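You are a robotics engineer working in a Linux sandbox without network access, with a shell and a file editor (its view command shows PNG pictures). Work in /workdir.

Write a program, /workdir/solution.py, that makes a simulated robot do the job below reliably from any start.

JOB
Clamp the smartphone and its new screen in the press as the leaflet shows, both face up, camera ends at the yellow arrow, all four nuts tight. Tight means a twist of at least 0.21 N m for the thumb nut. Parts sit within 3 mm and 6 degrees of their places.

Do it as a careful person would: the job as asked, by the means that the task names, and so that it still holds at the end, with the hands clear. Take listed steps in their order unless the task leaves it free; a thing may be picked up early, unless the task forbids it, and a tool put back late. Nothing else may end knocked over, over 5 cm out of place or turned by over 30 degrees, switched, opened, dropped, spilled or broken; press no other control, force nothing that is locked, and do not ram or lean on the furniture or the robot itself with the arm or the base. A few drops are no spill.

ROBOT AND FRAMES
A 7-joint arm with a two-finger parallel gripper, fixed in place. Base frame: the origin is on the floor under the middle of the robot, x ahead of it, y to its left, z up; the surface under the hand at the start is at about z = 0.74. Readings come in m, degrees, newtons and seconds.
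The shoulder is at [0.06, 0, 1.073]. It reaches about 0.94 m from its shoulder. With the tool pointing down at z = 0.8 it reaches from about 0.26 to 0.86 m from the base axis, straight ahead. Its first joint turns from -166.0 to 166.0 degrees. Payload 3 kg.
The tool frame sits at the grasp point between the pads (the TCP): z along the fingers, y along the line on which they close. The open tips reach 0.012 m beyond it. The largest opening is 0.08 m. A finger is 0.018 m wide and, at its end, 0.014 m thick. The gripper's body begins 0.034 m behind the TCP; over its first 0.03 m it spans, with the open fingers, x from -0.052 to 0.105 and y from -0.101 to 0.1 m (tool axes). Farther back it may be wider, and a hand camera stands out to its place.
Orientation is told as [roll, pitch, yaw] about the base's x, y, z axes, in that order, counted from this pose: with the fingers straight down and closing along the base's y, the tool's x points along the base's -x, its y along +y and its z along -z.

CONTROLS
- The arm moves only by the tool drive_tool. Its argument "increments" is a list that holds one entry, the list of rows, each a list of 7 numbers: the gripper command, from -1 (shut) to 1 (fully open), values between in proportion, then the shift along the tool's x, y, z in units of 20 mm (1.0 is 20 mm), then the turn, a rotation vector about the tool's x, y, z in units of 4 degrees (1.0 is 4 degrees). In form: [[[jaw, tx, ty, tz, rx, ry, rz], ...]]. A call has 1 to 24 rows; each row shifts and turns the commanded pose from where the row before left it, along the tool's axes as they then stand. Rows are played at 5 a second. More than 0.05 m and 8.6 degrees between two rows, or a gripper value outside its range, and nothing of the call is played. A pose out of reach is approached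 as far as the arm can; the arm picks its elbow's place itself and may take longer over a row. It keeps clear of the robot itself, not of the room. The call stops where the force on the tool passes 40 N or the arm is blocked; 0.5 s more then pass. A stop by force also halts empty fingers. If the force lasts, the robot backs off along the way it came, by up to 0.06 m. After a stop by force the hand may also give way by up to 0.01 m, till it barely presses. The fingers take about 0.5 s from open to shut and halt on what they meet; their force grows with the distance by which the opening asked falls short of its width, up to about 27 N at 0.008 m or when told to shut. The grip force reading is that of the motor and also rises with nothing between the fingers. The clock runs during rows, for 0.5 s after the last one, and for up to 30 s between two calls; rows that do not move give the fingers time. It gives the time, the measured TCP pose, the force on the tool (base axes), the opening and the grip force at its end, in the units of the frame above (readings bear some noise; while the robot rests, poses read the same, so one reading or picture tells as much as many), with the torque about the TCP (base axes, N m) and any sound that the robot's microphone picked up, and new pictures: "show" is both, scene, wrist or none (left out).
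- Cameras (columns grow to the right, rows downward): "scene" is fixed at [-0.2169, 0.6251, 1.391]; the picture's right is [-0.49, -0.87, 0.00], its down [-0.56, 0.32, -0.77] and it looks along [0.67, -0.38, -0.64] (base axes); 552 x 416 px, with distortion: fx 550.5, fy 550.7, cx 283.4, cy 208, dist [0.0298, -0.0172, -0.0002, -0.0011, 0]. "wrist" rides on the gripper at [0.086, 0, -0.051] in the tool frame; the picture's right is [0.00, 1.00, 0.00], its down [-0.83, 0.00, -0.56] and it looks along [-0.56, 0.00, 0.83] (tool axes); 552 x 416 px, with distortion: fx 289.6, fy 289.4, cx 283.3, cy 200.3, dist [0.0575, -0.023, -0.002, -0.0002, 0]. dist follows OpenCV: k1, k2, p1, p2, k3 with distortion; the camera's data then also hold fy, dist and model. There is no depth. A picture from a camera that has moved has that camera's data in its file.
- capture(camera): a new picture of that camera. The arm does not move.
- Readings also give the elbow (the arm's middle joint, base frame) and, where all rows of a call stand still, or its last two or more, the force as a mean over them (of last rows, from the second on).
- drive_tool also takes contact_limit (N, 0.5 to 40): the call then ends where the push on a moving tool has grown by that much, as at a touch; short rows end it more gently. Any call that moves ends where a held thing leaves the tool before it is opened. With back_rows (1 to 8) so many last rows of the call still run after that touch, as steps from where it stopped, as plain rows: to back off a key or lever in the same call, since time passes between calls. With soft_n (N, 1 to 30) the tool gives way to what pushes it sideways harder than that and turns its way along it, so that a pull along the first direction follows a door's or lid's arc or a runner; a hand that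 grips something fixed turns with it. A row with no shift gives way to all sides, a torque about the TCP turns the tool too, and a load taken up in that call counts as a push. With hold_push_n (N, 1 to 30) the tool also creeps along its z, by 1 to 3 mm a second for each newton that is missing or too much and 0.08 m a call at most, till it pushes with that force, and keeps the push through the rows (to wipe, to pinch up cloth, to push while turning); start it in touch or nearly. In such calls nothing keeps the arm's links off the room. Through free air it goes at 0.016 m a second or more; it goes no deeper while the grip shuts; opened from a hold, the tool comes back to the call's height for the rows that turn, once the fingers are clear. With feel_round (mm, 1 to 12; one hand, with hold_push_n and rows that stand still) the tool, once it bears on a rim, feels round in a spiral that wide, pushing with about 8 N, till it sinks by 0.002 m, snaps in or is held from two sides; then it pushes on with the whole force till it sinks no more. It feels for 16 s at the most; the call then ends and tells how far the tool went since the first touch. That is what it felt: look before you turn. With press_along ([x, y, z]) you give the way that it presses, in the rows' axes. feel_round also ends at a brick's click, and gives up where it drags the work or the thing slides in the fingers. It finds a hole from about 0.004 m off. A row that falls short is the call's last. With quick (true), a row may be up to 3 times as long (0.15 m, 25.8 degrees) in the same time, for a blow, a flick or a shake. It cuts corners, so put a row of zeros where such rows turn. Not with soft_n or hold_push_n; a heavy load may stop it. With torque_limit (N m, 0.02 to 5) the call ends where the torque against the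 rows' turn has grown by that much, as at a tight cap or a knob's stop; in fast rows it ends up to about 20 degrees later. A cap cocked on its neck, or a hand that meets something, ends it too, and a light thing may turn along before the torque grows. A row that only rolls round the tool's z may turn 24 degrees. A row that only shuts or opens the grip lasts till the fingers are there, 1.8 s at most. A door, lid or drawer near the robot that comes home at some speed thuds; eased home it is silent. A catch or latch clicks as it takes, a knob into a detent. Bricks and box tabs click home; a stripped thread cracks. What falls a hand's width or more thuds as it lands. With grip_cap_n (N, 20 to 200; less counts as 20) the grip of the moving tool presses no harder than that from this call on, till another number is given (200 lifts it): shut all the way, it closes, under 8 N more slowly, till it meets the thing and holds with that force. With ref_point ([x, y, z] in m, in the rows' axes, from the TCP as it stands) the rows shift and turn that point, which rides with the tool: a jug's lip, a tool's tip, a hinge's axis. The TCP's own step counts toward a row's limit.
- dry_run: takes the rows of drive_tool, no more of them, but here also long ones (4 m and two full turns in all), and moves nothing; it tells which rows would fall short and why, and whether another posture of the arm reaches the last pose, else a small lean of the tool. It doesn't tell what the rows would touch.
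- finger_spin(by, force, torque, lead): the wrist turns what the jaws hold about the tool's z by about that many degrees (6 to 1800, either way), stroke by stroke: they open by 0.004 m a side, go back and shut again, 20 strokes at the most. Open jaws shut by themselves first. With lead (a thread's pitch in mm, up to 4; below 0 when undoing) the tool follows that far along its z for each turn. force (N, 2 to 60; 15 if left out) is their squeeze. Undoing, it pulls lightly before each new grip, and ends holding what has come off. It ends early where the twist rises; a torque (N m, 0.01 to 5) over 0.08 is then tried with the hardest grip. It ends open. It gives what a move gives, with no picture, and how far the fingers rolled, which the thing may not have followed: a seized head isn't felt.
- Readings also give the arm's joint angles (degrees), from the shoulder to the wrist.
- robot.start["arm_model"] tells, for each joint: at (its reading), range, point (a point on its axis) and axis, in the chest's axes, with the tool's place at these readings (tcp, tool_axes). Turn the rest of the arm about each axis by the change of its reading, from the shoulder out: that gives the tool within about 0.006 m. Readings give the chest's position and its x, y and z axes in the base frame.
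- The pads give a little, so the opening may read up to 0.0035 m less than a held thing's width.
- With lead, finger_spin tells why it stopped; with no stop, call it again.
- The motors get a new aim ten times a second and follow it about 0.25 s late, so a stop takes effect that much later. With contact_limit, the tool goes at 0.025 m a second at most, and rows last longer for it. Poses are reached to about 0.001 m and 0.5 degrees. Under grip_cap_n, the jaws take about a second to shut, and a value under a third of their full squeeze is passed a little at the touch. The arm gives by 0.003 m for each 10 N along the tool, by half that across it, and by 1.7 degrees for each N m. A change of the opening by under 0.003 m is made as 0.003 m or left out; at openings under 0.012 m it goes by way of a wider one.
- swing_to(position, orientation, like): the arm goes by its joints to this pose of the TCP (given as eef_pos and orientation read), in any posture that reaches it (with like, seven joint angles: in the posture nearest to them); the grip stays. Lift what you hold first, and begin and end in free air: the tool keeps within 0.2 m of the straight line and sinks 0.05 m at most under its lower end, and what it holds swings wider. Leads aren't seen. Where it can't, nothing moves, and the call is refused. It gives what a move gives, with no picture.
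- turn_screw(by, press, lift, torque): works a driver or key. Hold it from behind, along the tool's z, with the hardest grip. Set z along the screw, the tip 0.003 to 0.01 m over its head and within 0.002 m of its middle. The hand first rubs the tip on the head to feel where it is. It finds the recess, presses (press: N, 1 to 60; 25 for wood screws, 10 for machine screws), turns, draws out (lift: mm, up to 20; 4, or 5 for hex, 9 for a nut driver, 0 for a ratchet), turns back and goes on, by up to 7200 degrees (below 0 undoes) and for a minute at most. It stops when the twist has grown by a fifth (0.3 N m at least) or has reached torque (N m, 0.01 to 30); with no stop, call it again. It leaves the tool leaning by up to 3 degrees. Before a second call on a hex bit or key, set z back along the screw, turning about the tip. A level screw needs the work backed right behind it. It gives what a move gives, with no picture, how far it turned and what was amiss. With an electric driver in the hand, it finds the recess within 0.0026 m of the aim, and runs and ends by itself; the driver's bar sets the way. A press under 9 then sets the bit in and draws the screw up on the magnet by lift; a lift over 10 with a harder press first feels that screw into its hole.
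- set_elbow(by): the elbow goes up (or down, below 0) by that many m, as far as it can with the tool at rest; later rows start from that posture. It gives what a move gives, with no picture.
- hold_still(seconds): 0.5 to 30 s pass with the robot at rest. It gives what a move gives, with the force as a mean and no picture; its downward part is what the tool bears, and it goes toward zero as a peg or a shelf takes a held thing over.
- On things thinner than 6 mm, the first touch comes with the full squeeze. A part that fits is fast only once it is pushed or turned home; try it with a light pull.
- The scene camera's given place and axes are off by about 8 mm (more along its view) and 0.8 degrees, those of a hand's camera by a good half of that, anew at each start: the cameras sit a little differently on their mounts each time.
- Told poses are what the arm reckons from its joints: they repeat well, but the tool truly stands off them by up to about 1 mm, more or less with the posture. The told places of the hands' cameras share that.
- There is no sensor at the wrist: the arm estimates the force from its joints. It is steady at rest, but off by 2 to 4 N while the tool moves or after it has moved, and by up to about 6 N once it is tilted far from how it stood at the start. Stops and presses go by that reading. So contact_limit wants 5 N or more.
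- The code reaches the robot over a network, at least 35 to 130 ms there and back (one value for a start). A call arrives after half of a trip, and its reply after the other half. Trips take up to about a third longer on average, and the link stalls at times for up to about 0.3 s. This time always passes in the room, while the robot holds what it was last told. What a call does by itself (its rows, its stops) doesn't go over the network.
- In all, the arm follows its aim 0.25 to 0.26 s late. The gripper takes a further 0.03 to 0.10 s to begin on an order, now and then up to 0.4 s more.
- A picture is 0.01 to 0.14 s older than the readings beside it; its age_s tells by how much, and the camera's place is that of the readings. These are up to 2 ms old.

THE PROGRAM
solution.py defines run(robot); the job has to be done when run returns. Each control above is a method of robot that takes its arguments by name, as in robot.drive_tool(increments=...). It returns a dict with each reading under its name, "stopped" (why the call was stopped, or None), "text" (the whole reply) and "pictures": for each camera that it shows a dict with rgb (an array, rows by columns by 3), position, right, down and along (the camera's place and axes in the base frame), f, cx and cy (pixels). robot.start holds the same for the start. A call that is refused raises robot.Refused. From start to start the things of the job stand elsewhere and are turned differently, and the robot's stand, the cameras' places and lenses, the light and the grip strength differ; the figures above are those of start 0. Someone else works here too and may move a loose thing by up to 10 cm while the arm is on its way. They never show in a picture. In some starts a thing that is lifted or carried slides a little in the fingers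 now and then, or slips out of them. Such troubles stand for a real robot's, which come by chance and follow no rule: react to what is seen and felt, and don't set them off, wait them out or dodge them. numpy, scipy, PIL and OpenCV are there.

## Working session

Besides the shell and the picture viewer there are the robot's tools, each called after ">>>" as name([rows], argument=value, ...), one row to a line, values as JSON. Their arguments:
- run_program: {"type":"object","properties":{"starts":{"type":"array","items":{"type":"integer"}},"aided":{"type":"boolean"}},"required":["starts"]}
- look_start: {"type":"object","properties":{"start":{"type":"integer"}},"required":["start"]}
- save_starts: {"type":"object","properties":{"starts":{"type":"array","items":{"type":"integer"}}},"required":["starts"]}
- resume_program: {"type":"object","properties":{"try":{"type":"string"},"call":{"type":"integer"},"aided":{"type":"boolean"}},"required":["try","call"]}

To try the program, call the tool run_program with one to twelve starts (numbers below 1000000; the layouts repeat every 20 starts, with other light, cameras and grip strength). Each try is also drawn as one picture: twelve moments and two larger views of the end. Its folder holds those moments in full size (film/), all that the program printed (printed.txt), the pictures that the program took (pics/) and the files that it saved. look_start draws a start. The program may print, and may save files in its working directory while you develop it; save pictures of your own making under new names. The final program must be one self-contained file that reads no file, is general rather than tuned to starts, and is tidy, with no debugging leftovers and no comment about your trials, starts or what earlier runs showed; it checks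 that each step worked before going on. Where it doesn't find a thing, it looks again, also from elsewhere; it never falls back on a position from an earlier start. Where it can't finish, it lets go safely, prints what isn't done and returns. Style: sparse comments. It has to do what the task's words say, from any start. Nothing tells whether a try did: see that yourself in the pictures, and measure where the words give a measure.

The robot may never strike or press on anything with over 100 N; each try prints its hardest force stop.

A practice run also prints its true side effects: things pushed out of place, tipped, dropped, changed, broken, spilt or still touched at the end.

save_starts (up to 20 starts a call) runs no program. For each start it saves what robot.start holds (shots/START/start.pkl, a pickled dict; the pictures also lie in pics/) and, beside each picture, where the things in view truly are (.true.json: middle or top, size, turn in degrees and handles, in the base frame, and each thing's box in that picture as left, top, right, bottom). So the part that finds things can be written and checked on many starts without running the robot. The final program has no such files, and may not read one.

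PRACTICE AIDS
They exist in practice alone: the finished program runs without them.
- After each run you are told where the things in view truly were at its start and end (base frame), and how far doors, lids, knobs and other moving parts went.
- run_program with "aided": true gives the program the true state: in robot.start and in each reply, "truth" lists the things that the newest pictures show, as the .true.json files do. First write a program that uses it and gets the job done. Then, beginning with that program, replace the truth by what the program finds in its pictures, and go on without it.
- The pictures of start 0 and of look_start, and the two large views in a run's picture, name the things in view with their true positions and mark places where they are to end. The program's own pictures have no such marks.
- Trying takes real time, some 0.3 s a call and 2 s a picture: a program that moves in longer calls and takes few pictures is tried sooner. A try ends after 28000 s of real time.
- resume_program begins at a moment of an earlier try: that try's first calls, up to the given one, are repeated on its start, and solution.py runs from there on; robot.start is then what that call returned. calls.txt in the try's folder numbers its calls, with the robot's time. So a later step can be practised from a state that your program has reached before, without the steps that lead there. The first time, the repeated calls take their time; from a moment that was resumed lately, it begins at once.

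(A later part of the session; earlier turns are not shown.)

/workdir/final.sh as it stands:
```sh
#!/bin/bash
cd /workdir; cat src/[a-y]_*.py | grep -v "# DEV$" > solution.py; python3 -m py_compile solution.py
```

>>> run_program(starts=[154,153,163,164,165,166,167,168])

```text
start 154: the program ran to its end; ended at 1922 s after 991 calls; force stops 0; side effects: none; picture: runs/053_start154/film.png
truly, at the start (base frame, m): end fence middle [0.144, 0.648, 0.75], turned 90.0 degrees; end fence middle [0.443, 0.267, 0.75], turned -45.0 degrees; red silicone pad middle [0.373, 0.645, 0.753], turned -50.0 degrees; open smartphone middle [0.305, 0.587, 0.754], turned -50.0 degrees; new screen middle [0.237, 0.529, 0.752], turned -50.0 degrees; green foam pad middle [0.672, 0.338, 0.753], turned -45.0 degrees; pressure block middle [0.609, 0.275, 0.755], turned -45.0 degrees; clamp bar middle [0.312, 0.308, 0.745], turned 60.0 degrees; clamp bar middle [0.39, 0.345, 0.745], turned 28.0 degrees; washer middle [0.134, 0.524, 0.752], turned -50.0 degrees; washer middle [0.161, 0.492, 0.752], turned -50.0 degrees; washer middle [0.189, 0.46, 0.752], turned -50.0 degrees; washer middle [0.216, 0.428, 0.752], turned -50.0 degrees; thumb nut middle [0.492, 0.247, 0.751], turned 122.0 degrees; thumb nut middle [0.593, 0.204, 0.751], turned 134.0 degrees; thumb nut middle [0.435, 0.173, 0.751], turned 1.0 degrees
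truly, at the end (base frame, m): end fence middle [0.529, 0.414, 0.766], turned -44.0 degrees; end fence middle [0.435, 0.508, 0.766], turned 135.0 degrees; open smartphone middle [0.482, 0.46, 0.763], turned -45.0 degrees; new screen middle [0.481, 0.461, 0.768], turned -45.0 degrees; green foam pad middle [0.481, 0.461, 0.771], turned -45.0 degrees; pressure block middle [0.481, 0.461, 0.777], turned -45.0 degrees; clamp bar middle [0.455, 0.488, 0.786], turned -45.0 degrees; clamp bar middle [0.509, 0.434, 0.786], turned -45.0 degrees; thumb nut middle [0.491, 0.523, 0.8], turned 127.0 degrees; thumb nut middle [0.42, 0.453, 0.8], turned 136.0 degrees; thumb nut middle [0.544, 0.47, 0.8], turned 7.0 degrees; thumb nut middle [0.474, 0.399, 0.8], turned -9.0 degrees; parts mat middle [0.583, 0.249, 0.745], turned -45.0 degrees; leaflet middle [0.71, 0.599, 0.873], turned -47.0 degrees; parts mat middle [0.277, 0.563, 0.745], turned -50.0 degrees
Done: the press is assembled, and the nuts take [0.29 0.23 0.29 0.24] N m.
troubles: []
calls 992 real 3193 robot 1922.2

start 153: the program ran to its end; ended at 1765 s after 904 calls; force stops 0; side effects: none; picture: runs/053_start153/film.png
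truly, at the start (base frame, m): end fence middle [0.174, 0.548, 0.75], turned -127.0 degrees; end fence middle [0.456, 0.135, 0.75], turned -35.0 degrees; red silicone pad middle [0.426, 0.558, 0.753], turned -51.0 degrees; open smartphone middle [0.357, 0.502, 0.754], turned -51.0 degrees; new screen middle [0.288, 0.446, 0.752], turned -51.0 degrees; green foam pad middle [0.748, 0.236, 0.753], turned -41.0 degrees; pressure block middle [0.69, 0.168, 0.755], turned -41.0 degrees; clamp bar middle [0.377, 0.206, 0.745], turned 17.0 degrees; clamp bar middle [0.428, 0.308, 0.745], turned 45.0 degrees; washer middle [0.185, 0.443, 0.752], turned -51.0 degrees; washer middle [0.211, 0.41, 0.752], turned -51.0 degrees; washer middle [0.238, 0.378, 0.752], turned -51.0 degrees; washer middle [0.264, 0.345, 0.752], turned -51.0 degrees; thumb nut middle [0.56, 0.203, 0.747], turned 25.0 degrees; thumb nut middle [0.614, 0.053, 0.751], turned -38.0 degrees; thumb nut middle [0.509, 0.051, 0.75], turned -52.0 degrees
truly, at the end (base frame, m): end fence middle [0.47, 0.402, 0.766], turned 136.0 degrees; end fence middle [0.565, 0.308, 0.766], turned -45.0 degrees; open smartphone middle [0.518, 0.355, 0.762], turned -44.0 degrees; new screen middle [0.518, 0.356, 0.766], turned -44.0 degrees; green foam pad middle [0.517, 0.355, 0.769], turned -44.0 degrees; pressure block middle [0.517, 0.356, 0.775], turned -44.0 degrees; clamp bar middle [0.491, 0.381, 0.784], turned -45.0 degrees; clamp bar middle [0.545, 0.328, 0.784], turned -45.0 degrees; thumb nut middle [0.526, 0.417, 0.798], turned -16.0 degrees; thumb nut middle [0.455, 0.346, 0.798], turned -75.0 degrees; thumb nut middle [0.509, 0.293, 0.798], turned -169.0 degrees; thumb nut middle [0.58, 0.363, 0.798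], turned -164.0 degrees; parts mat middle [0.666, 0.14, 0.745], turned -41.0 degrees; leaflet middle [0.72, 0.52, 0.873], turned -40.0 degrees; parts mat middle [0.329, 0.478, 0.745], turned -51.0 degrees
Done: the press is assembled, and the nuts take [0.31 0.3  0.27 0.22] N m.
troubles: []
calls 905 real 3032 robot 1765.4

start 163: the program ran to its end; ended at 1686 s after 745 calls; force stops 0; side effects: none; picture: runs/053_start163/film.png
truly, at the start (base frame, m): end fence middle [0.176, 0.376, 0.75], turned -22.0 degrees; end fence middle [0.339, 0.227, 0.75], turned -38.0 degrees; red silicone pad middle [0.252, 0.64, 0.753], turned -46.0 degrees; open smartphone middle [0.187, 0.579, 0.754], turned -46.0 degrees; new screen middle [0.122, 0.518, 0.752], turned -46.0 degrees; green foam pad middle [0.589, 0.306, 0.753], turned -45.0 degrees; pressure block middle [0.526, 0.243, 0.755], turned -45.0 degrees; clamp bar middle [0.262, 0.399, 0.745], turned -144.0 degrees; clamp bar middle [0.246, 0.285, 0.745], turned 99.0 degrees; washer middle [0.02, 0.507, 0.752], turned -46.0 degrees; washer middle [0.049, 0.477, 0.752], turned -46.0 degrees; washer middle [0.078, 0.446, 0.752], turned -46.0 degrees; washer middle [0.106, 0.416, 0.752], turned -46.0 degrees; thumb nut middle [0.469, 0.202, 0.751], turned 82.0 degrees; thumb nut middle [0.531, 0.148, 0.751], turned -148.0 degrees; thumb nut middle [0.407, 0.187, 0.751], turned 70.0 degrees
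truly, at the end (base frame, m): end fence middle [0.329, 0.473, 0.766], turned 136.0 degrees; end fence middle [0.424, 0.379, 0.766], turned -45.0 degrees; red silicone pad middle [0.376, 0.426, 0.757], turned -45.0 degrees; open smartphone middle [0.376, 0.425, 0.762], turned -45.0 degrees; new screen middle [0.375, 0.426, 0.766], turned -44.0 degrees; green foam pad middle [0.376, 0.426, 0.769], turned 135.0 degrees; pressure block middle [0.376, 0.427, 0.775], turned -44.0 degrees; clamp bar middle [0.403, 0.399, 0.784], turned 134.0 degrees; clamp bar middle [0.349, 0.452, 0.784], turned 136.0 degrees; thumb nut middle [0.438, 0.434, 0.798], turned 36.0 degrees; thumb nut middle [0.385, 0.488, 0.798], turned 69.0 degrees; thumb nut middle [0.314, 0.417, 0.798], turned 43.0 degrees; thumb nut middle [0.368, 0.363, 0.798], turned -148.0 degrees; parts mat middle [0.5, 0.217, 0.745], turned -45.0 degrees; leaflet middle [0.569, 0.556, 0.873], turned -46.0 degrees; parts mat middle [0.16, 0.554, 0.745], turned -46.0 degrees
Done: the press is assembled, and the nuts take [0.43 0.35 0.35 0.28] N m.
troubles: [['110', 'the arm stopped on its way (stopped in row 14: t']]
calls 746 real 2647 robot 1686.3

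start 164: the program ran to its end; ended at 1657 s after 744 calls; force stops 0; side effects: none; picture: runs/053_start164/film.png
truly, at the start (base frame, m): end fence middle [0.326, 0.458, 0.75], turned -131.0 degrees; end fence middle [0.528, 0.426, 0.75], turned 47.0 degrees; red silicone pad middle [0.373, 0.764, 0.753], turned -43.0 degrees; open smartphone middle [0.313, 0.698, 0.754], turned -43.0 degrees; new screen middle [0.253, 0.633, 0.752], turned -43.0 degrees; green foam pad middle [0.758, 0.425, 0.753], turned -46.0 degrees; pressure block middle [0.694, 0.363, 0.755], turned -46.0 degrees; clamp bar middle [0.41, 0.361, 0.745], turned 52.0 degrees; clamp bar middle [0.431, 0.437, 0.745], turned 54.0 degrees; washer middle [0.151, 0.615, 0.752], turned -43.0 degrees; washer middle [0.182, 0.587, 0.752], turned -43.0 degrees; washer middle [0.212, 0.558, 0.752], turned -43.0 degrees; washer middle [0.243, 0.53, 0.752], turned -43.0 degrees; thumb nut middle [0.607, 0.325, 0.751], turned -46.0 degrees; thumb nut middle [0.62, 0.214, 0.751], turned 68.0 degrees; thumb nut middle [0.512, 0.367, 0.747], turned 125.0 degrees
truly, at the end (base frame, m): end fence middle [0.565, 0.52, 0.766], turned -45.0 degrees; end fence middle [0.471, 0.614, 0.766], turned 135.0 degrees; red silicone pad middle [0.518, 0.567, 0.758], turned -45.0 degrees; open smartphone middle [0.518, 0.567, 0.763], turned -45.0 degrees; green foam pad middle [0.518, 0.567, 0.771], turned -45.0 degrees; pressure block middle [0.519, 0.567, 0.777], turned -45.0 degrees; clamp bar middle [0.491, 0.594, 0.786], turned -45.0 degrees; clamp bar middle [0.544, 0.54, 0.786], turned -45.0 degrees; thumb nut middle [0.526, 0.629, 0.8], turned -54.0 degrees; thumb nut middle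 [0.509, 0.505, 0.8], turned 47.0 degrees; thumb nut middle [0.58, 0.576, 0.8], turned 81.0 degrees; thumb nut middle [0.455, 0.559, 0.8], turned -57.0 degrees; leaflet middle [0.742, 0.671, 0.873], turned -44.0 degrees; parts mat middle [0.668, 0.337, 0.745], turned -46.0 degrees; parts mat middle [0.288, 0.671, 0.745], turned -43.0 degrees
Done: the press is assembled, and the nuts take [0.28 0.37 0.31 0.29] N m.
troubles: [['278', 'the arm stopped on its way (stopped in row 24: t'], ['423', 'the arm stopped on its way (stopped in row 3: th']]
calls 745 real 2390 robot 1656.5

start 165: the program ran to its end; ended at 1526 s after 699 calls; force stops 0; side effects: none; picture: runs/053_start165/film.png
truly, at the start (base frame, m): end fence middle [0.253, 0.386, 0.75], turned 135.0 degrees; end fence middle [0.375, 0.207, 0.75], turned 146.0 degrees; red silicone pad middle [0.322, 0.615, 0.753], turned -45.0 degrees; open smartphone middle [0.259, 0.552, 0.754], turned -45.0 degrees; new screen middle [0.197, 0.489, 0.752], turned -45.0 degrees; green foam pad middle [0.66, 0.306, 0.753], turned -45.0 degrees; pressure block middle [0.597, 0.243, 0.755], turned -45.0 degrees; clamp bar middle [0.293, 0.296, 0.745], turned 45.0 degrees; clamp bar middle [0.362, 0.338, 0.745], turned 15.0 degrees; washer middle [0.094, 0.476, 0.752], turned -45.0 degrees; washer middle [0.124, 0.446, 0.752], turned -45.0 degrees; washer middle [0.153, 0.416, 0.752], turned -45.0 degrees; washer middle [0.183, 0.386, 0.752], turned -45.0 degrees; thumb nut middle [0.554, 0.153, 0.751], turned 71.0 degrees; thumb nut middle [0.576, 0.091, 0.747], turned 88.0 degrees; thumb nut middle [0.445, 0.116, 0.751], turned -13.0 degrees
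truly, at the end (base frame, m): end fence middle [0.4, 0.473, 0.766], turned 135.0 degrees; end fence middle [0.494, 0.379, 0.766], turned -45.0 degrees; open smartphone middle [0.446, 0.426, 0.762], turned -45.0 degrees; new screen middle [0.446, 0.426, 0.766], turned -44.0 degrees; green foam pad middle [0.447, 0.426, 0.769], turned -45.0 degrees; pressure block middle [0.447, 0.426, 0.775], turned -45.0 degrees; clamp bar middle [0.421, 0.452, 0.784], turned -45.0 degrees; clamp bar middle [0.473, 0.399, 0.784], turned -45.0 degrees; thumb nut middle [0.385, 0.417, 0.798], turned -27.0 degrees; thumb nut middle [0.509, 0.434, 0.798], turned 89.0 degrees; thumb nut middle [0.455, 0.488, 0.798], turned -169.0 degrees; thumb nut middle [0.438, 0.363, 0.798], turned -105.0 degrees; parts mat middle [0.571, 0.217, 0.745], turned -45.0 degrees; leaflet middle [0.712, 0.526, 0.873], turned -43.0 degrees; parts mat middle [0.233, 0.526, 0.745], turned -45.0 degrees
Done: the press is assembled, and the nuts take [0.48 0.56 0.45 0.56] N m.
troubles: []
calls 700 real 2496 robot 1526.2

start 166: the program ran to its end; ended at 1733 s after 835 calls; force stops 0; side effects: none; picture: runs/053_start166/film.png
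truly, at the start (base frame, m): end fence middle [0.168, 0.616, 0.75], turned -64.0 degrees; end fence middle [0.493, 0.276, 0.75], turned -34.0 degrees; red silicone pad middle [0.443, 0.673, 0.753], turned -46.0 degrees; open smartphone middle [0.378, 0.611, 0.754], turned -46.0 degrees; new screen middle [0.314, 0.55, 0.752], turned -46.0 degrees; green foam pad middle [0.771, 0.332, 0.753], turned -44.0 degrees; pressure block middle [0.709, 0.269, 0.755], turned -44.0 degrees; clamp bar middle [0.363, 0.332, 0.745], turned 51.0 degrees; clamp bar middle [0.439, 0.392, 0.745], turned -138.0 degrees; washer middle [0.211, 0.538, 0.752], turned -46.0 degrees; washer middle [0.24, 0.508, 0.752], turned -46.0 degrees; washer middle [0.269, 0.478, 0.752], turned -46.0 degrees; washer middle [0.299, 0.447, 0.752], turned -46.0 degrees; thumb nut middle [0.611, 0.268, 0.751], turned -130.0 degrees; thumb nut middle [0.717, 0.171, 0.751], turned -111.0 degrees; thumb nut middle [0.542, 0.189, 0.751], turned 106.0 degrees
truly, at the end (base frame, m): end fence middle [0.506, 0.508, 0.766], turned 135.0 degrees; end fence middle [0.6, 0.414, 0.766], turned -45.0 degrees; red silicone pad middle [0.553, 0.46, 0.757], turned -45.0 degrees; open smartphone middle [0.553, 0.461, 0.762], turned -45.0 degrees; new screen middle [0.553, 0.46, 0.766], turned -45.0 degrees; green foam pad middle [0.554, 0.46, 0.769], turned -45.0 degrees; pressure block middle [0.554, 0.46, 0.775], turned -45.0 degrees; clamp bar middle [0.526, 0.488, 0.784], turned -46.0 degrees; clamp bar middle [0.581, 0.434, 0.784], turned 135.0 degrees; thumb nut middle [0.561, 0.523, 0.799], turned -97.0 degrees; thumb nut middle [0.544, 0.399, 0.798], turned 85.0 degrees; thumb nut middle [0.491, 0.453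, 0.798], turned 53.0 degrees; thumb nut middle [0.615, 0.47, 0.798], turned 155.0 degrees; parts mat middle [0.683, 0.243, 0.745], turned -44.0 degrees; leaflet middle [0.758, 0.623, 0.873], turned -55.0 degrees; parts mat middle [0.352, 0.586, 0.745], turned -46.0 degrees
Done: the press is assembled, and the nuts take [0.29 0.32 0.3  0.29] N m.
troubles: [['310', "the nut isn't where it was"]]
calls 836 real 3175 robot 1732.9

start 167: the program ran to its end; ended at 1575 s after 665 calls; force stops 0; side effects: none; picture: runs/053_start167/film.png
truly, at the start (base frame, m): end fence middle [0.289, 0.286, 0.75], turned -150.0 degrees; end fence middle [0.365, 0.223, 0.75], turned -40.0 degrees; red silicone pad middle [0.329, 0.628, 0.753], turned -44.0 degrees; open smartphone middle [0.267, 0.564, 0.754], turned -44.0 degrees; new screen middle [0.205, 0.501, 0.752], turned -44.0 degrees; green foam pad middle [0.66, 0.306, 0.753], turned -45.0 degrees; pressure block middle [0.597, 0.243, 0.755], turned -45.0 degrees; clamp bar middle [0.426, 0.322, 0.745], turned 37.0 degrees; clamp bar middle [0.334, 0.346, 0.745], turned 46.0 degrees; washer middle [0.102, 0.486, 0.752], turned -44.0 degrees; washer middle [0.132, 0.457, 0.752], turned -44.0 degrees; washer middle [0.162, 0.427, 0.752], turned -44.0 degrees; washer middle [0.192, 0.398, 0.752], turned -44.0 degrees; thumb nut middle [0.482, 0.237, 0.751], turned -125.0 degrees; thumb nut middle [0.516, 0.124, 0.751], turned -33.0 degrees; thumb nut middle [0.47, 0.103, 0.751], turned -56.0 degrees
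truly, at the end (base frame, m): end fence middle [0.399, 0.473, 0.766], turned 135.0 degrees; end fence middle [0.493, 0.379, 0.766], turned -45.0 degrees; red silicone pad middle [0.447, 0.425, 0.757], turned -45.0 degrees; open smartphone middle [0.446, 0.426, 0.762], turned -45.0 degrees; green foam pad middle [0.446, 0.426, 0.769], turned -45.0 degrees; pressure block middle [0.446, 0.425, 0.775], turned -45.0 degrees; clamp bar middle [0.42, 0.453, 0.784], turned -45.0 degrees; clamp bar middle [0.474, 0.4, 0.784], turned -45.0 degrees; thumb nut middle [0.455, 0.488, 0.798], turned 60.0 degrees; thumb nut middle [0.385, 0.417, 0.798], turned -44.0 degrees; thumb nut middle [0.509, 0.434, 0.798], turned -139.0 degrees; thumb nut middle [0.438, 0.363, 0.799], turned 178.0 degrees; parts mat middle [0.571, 0.217, 0.745], turned -45.0 degrees; leaflet middle [0.648, 0.594, 0.873], turned -48.0 degrees; parts mat middle [0.241, 0.538, 0.745], turned -44.0 degrees
Done: the press is assembled, and the nuts take [0.41 0.38 0.39 0.35] N m.
troubles: []
calls 666 real 2643 robot 1574.8

start 168: the program ran to its end; ended at 1524 s after 657 calls; force stops 0; side effects: none; picture: runs/053_start168/film.png
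truly, at the start (base frame, m): end fence middle [0.1, 0.54, 0.75], turned 135.0 degrees; end fence middle [0.449, 0.233, 0.75], turned -34.0 degrees; red silicone pad middle [0.376, 0.601, 0.753], turned -41.0 degrees; open smartphone middle [0.317, 0.535, 0.754], turned -41.0 degrees; new screen middle [0.258, 0.468, 0.752], turned -41.0 degrees; green foam pad middle [0.695, 0.271, 0.753], turned -45.0 degrees; pressure block middle [0.632, 0.208, 0.755], turned -45.0 degrees; clamp bar middle [0.358, 0.308, 0.745], turned 77.0 degrees; clamp bar middle [0.258, 0.262, 0.745], turned -133.0 degrees; washer middle [0.156, 0.448, 0.752], turned -41.0 degrees; washer middle [0.188, 0.42, 0.752], turned -41.0 degrees; washer middle [0.219, 0.393, 0.752], turned -41.0 degrees; washer middle [0.251, 0.365, 0.752], turned -41.0 degrees; thumb nut middle [0.514, 0.193, 0.751], turned -179.0 degrees; thumb nut middle [0.615, 0.054, 0.747], turned -40.0 degrees; thumb nut middle [0.482, 0.141, 0.751], turned 47.0 degrees
truly, at the end (base frame, m): end fence middle [0.435, 0.437, 0.766], turned 135.0 degrees; end fence middle [0.529, 0.343, 0.766], turned -45.0 degrees; open smartphone middle [0.481, 0.39, 0.762], turned -45.0 degrees; new screen middle [0.482, 0.389, 0.767], turned -45.0 degrees; green foam pad middle [0.483, 0.39, 0.77], turned -45.0 degrees; pressure block middle [0.482, 0.39, 0.776], turned -45.0 degrees; clamp bar middle [0.455, 0.417, 0.785], turned -45.0 degrees; clamp bar middle [0.509, 0.363, 0.785], turned 135.0 degrees; thumb nut middle [0.544, 0.399, 0.799], turned -149.0 degrees; thumb nut middle [0.491, 0.453, 0.799], turned 21.0 degrees; thumb nut middle [0.42, 0.382, 0.799], turned 77.0 degrees; thumb nut middle [0.474, 0.328, 0.798],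 turned -156.0 degrees; parts mat middle [0.606, 0.182, 0.745], turned -45.0 degrees; parts mat middle [0.292, 0.507, 0.745], turned -42.0 degrees; leaflet middle [0.718, 0.538, 0.873], turned -42.0 degrees
Done: the press is assembled, and the nuts take [0.41 0.47 0.35 0.44] N m.
troubles: []
calls 658 real 2511 robot 1523.8
```

```bash
cd /workdir; for r in 154 164 153 165 168; do echo "# $r grip $(grep ' shut ' runs/053_start$r/dev.txt | tail -1 | awk '{print $4}')"; grep " spin \| pull " runs/053_start$r/dev.txt | sed 's/it turns too hard, or the strokes slip, at about/H/; s/ None//; s/N m//' | awk '{if($2=="spin")printf "%d%s%s ",$4,$5,$6; else {printf "\n"; print}}' | grep -v '^$'; done; grep -h "thumb nut\|nut" runs/053_start154/*.txt | grep -v "found\|look\|held\|==" | head -3 | cut -c1-300; ls runs/053_start154
```

```text
# 154 grip 20.2
900 615 900 618 900 689 900 575 260 260 220H0.28 260 157H0.35 83H0.41 260 260 
553 pull -0.1125 [14.68 14.46  9.11  3.54] [18.75 19.75 19.25 14.75]
150 
663 pull -0.152 [15.41 16.41 11.63  8.77] [30.2 28.2 26.7 28.7]
150 
773 pull -0.1195 [12.45 10.31  8.16  8.38] [18.95 30.95 23.95 18.95]
150 150 
884 pull -0.1525 [16.89 12.11 11.82 11.11] [24.75 25.75 29.75 21.75]
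989 pull -0.104 [14.61 10.54 10.26 10.4 ] [33.9 19.4 27.4 26.9]
# 164 grip 25.3
900 692 900 726 900 655 900 706 260 195H0.24 220H0.30 259 133H0.59 260 260 
639 pull -0.016 [ 9.96 26.24 18.89 18.96] [24.1 44.6 25.1 25.6]
742 pull -0.011 [12.46 17.53 23.31 17.96] [32.1 29.1 37.1 33.1]
# 153 grip 21.7
900 627 900 640 900 641 900 590 260 260 260 260 260 260 260 260 260 260 208H0.38 231H0.30 
595 pull -0.039 [14.4   2.83  5.54 11.33] [26.4 19.4 17.9 18.4]
150 150 
704 pull -0.06 [19.64 12.93 18.29 11.29] [35.  36.  27.5 21.5]
802 pull -0.0555 [15.91 15.55 11.41  9.05] [27.55 27.55 29.05 18.05]
902 pull -0.103 [17.73 14.66 13.09 16.8 ] [29.3 25.3 25.3 26.8]
# 165 grip 43.5
900 597 900 640 900 610 900 690 260 260 260 260 260 260 260 260 260 260 260 162H0.35 
594 pull 0.1365 [25.28 27.71 22.06 30.28] [37.35 53.85 30.85 58.85]
697 pull 0.1035 [33.15 31.94 28.51 32.79] [58.65 59.15 58.65 53.15]
# 168 grip 29.7
900 633 900 649 900 751 900 636 260 260 260 260 260 260 260 260 260 127H0.46 86H0.48 260 
556 pull 0.0125 [20.96 29.32 18.96 28.25] [35.25 49.25 32.75 39.25]
655 pull 0.052 [28.09 18.87 24.44 24.66] [45.8 43.8 36.3 49.3]
Done: the press is assembled, and the nuts take [0.29 0.23 0.29 0.24] N m.
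calls.txt
dev.txt
film
film.png
log.pkl
pics
printed.txt
solution.py
```

```bash
cd /workdir && for r in runs/0*; do n=$(grep -c " spin " $r/dev.txt 2>/dev/null); if [ "${n:-0}" -gt 9 ]; then s=${r##*start}; echo "$((s%20)) $(basename $r) $(grep " spin " $r/dev.txt | awk '{t+=$4}END{printf "%d",t/4}') gaps $(grep " spin " $r/dev.txt | awk '$3>1000{printf "%d ",$3}')"; fi; done | sort -n
```

```text
0 025_start60 2357 gaps 1665 1797 1653 1675 
2 039_start122 1885 gaps 1561 1506 1433 1587 
3 039_start123 2247 gaps 1630 1639 1588 1540 
3 053_start163 2328 gaps 1542 1612 1553 1519 
4 053_start164 1991 gaps 1592 1625 1555 1605 
5 039_start125 2275 gaps 1429 1571 1551 1590 
5 053_start165 2289 gaps 1496 1539 1509 1589 
6 039_start126 2288 gaps 1518 1546 1563 1501 
6 053_start166 2247 gaps 1506 1559 1205 1483 
7 025_start67 2427 gaps 1764 1663 1687 1666 
7 053_start167 2294 gaps 1511 1657 1576 1311 
8 053_start168 2270 gaps 1532 1549 1651 1536 
13 053_start153 2359 gaps 1526 1539 1541 1490 
14 053_start154 2114 gaps 1514 1518 1589 1475 
19 025_start59 2324 gaps 1742 1809 1592 1493 
```

View /workdir/runs/053_start154/film.png

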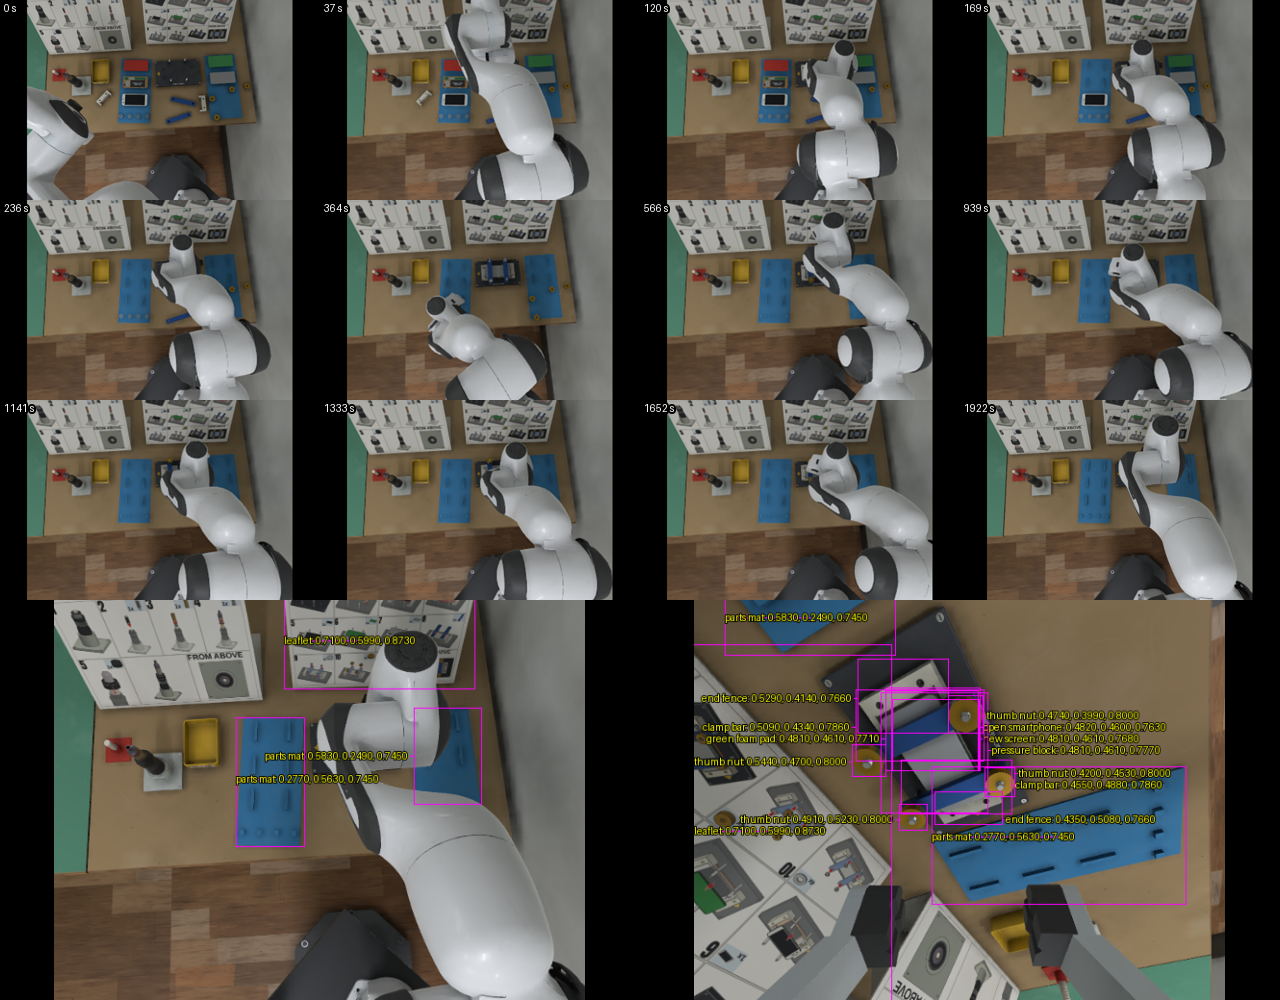

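```bash
cd /workdir && ./final.sh && grep -c "DEV\|open(" solution.py; cp solution.py final_v1.py
```

```text
0
```

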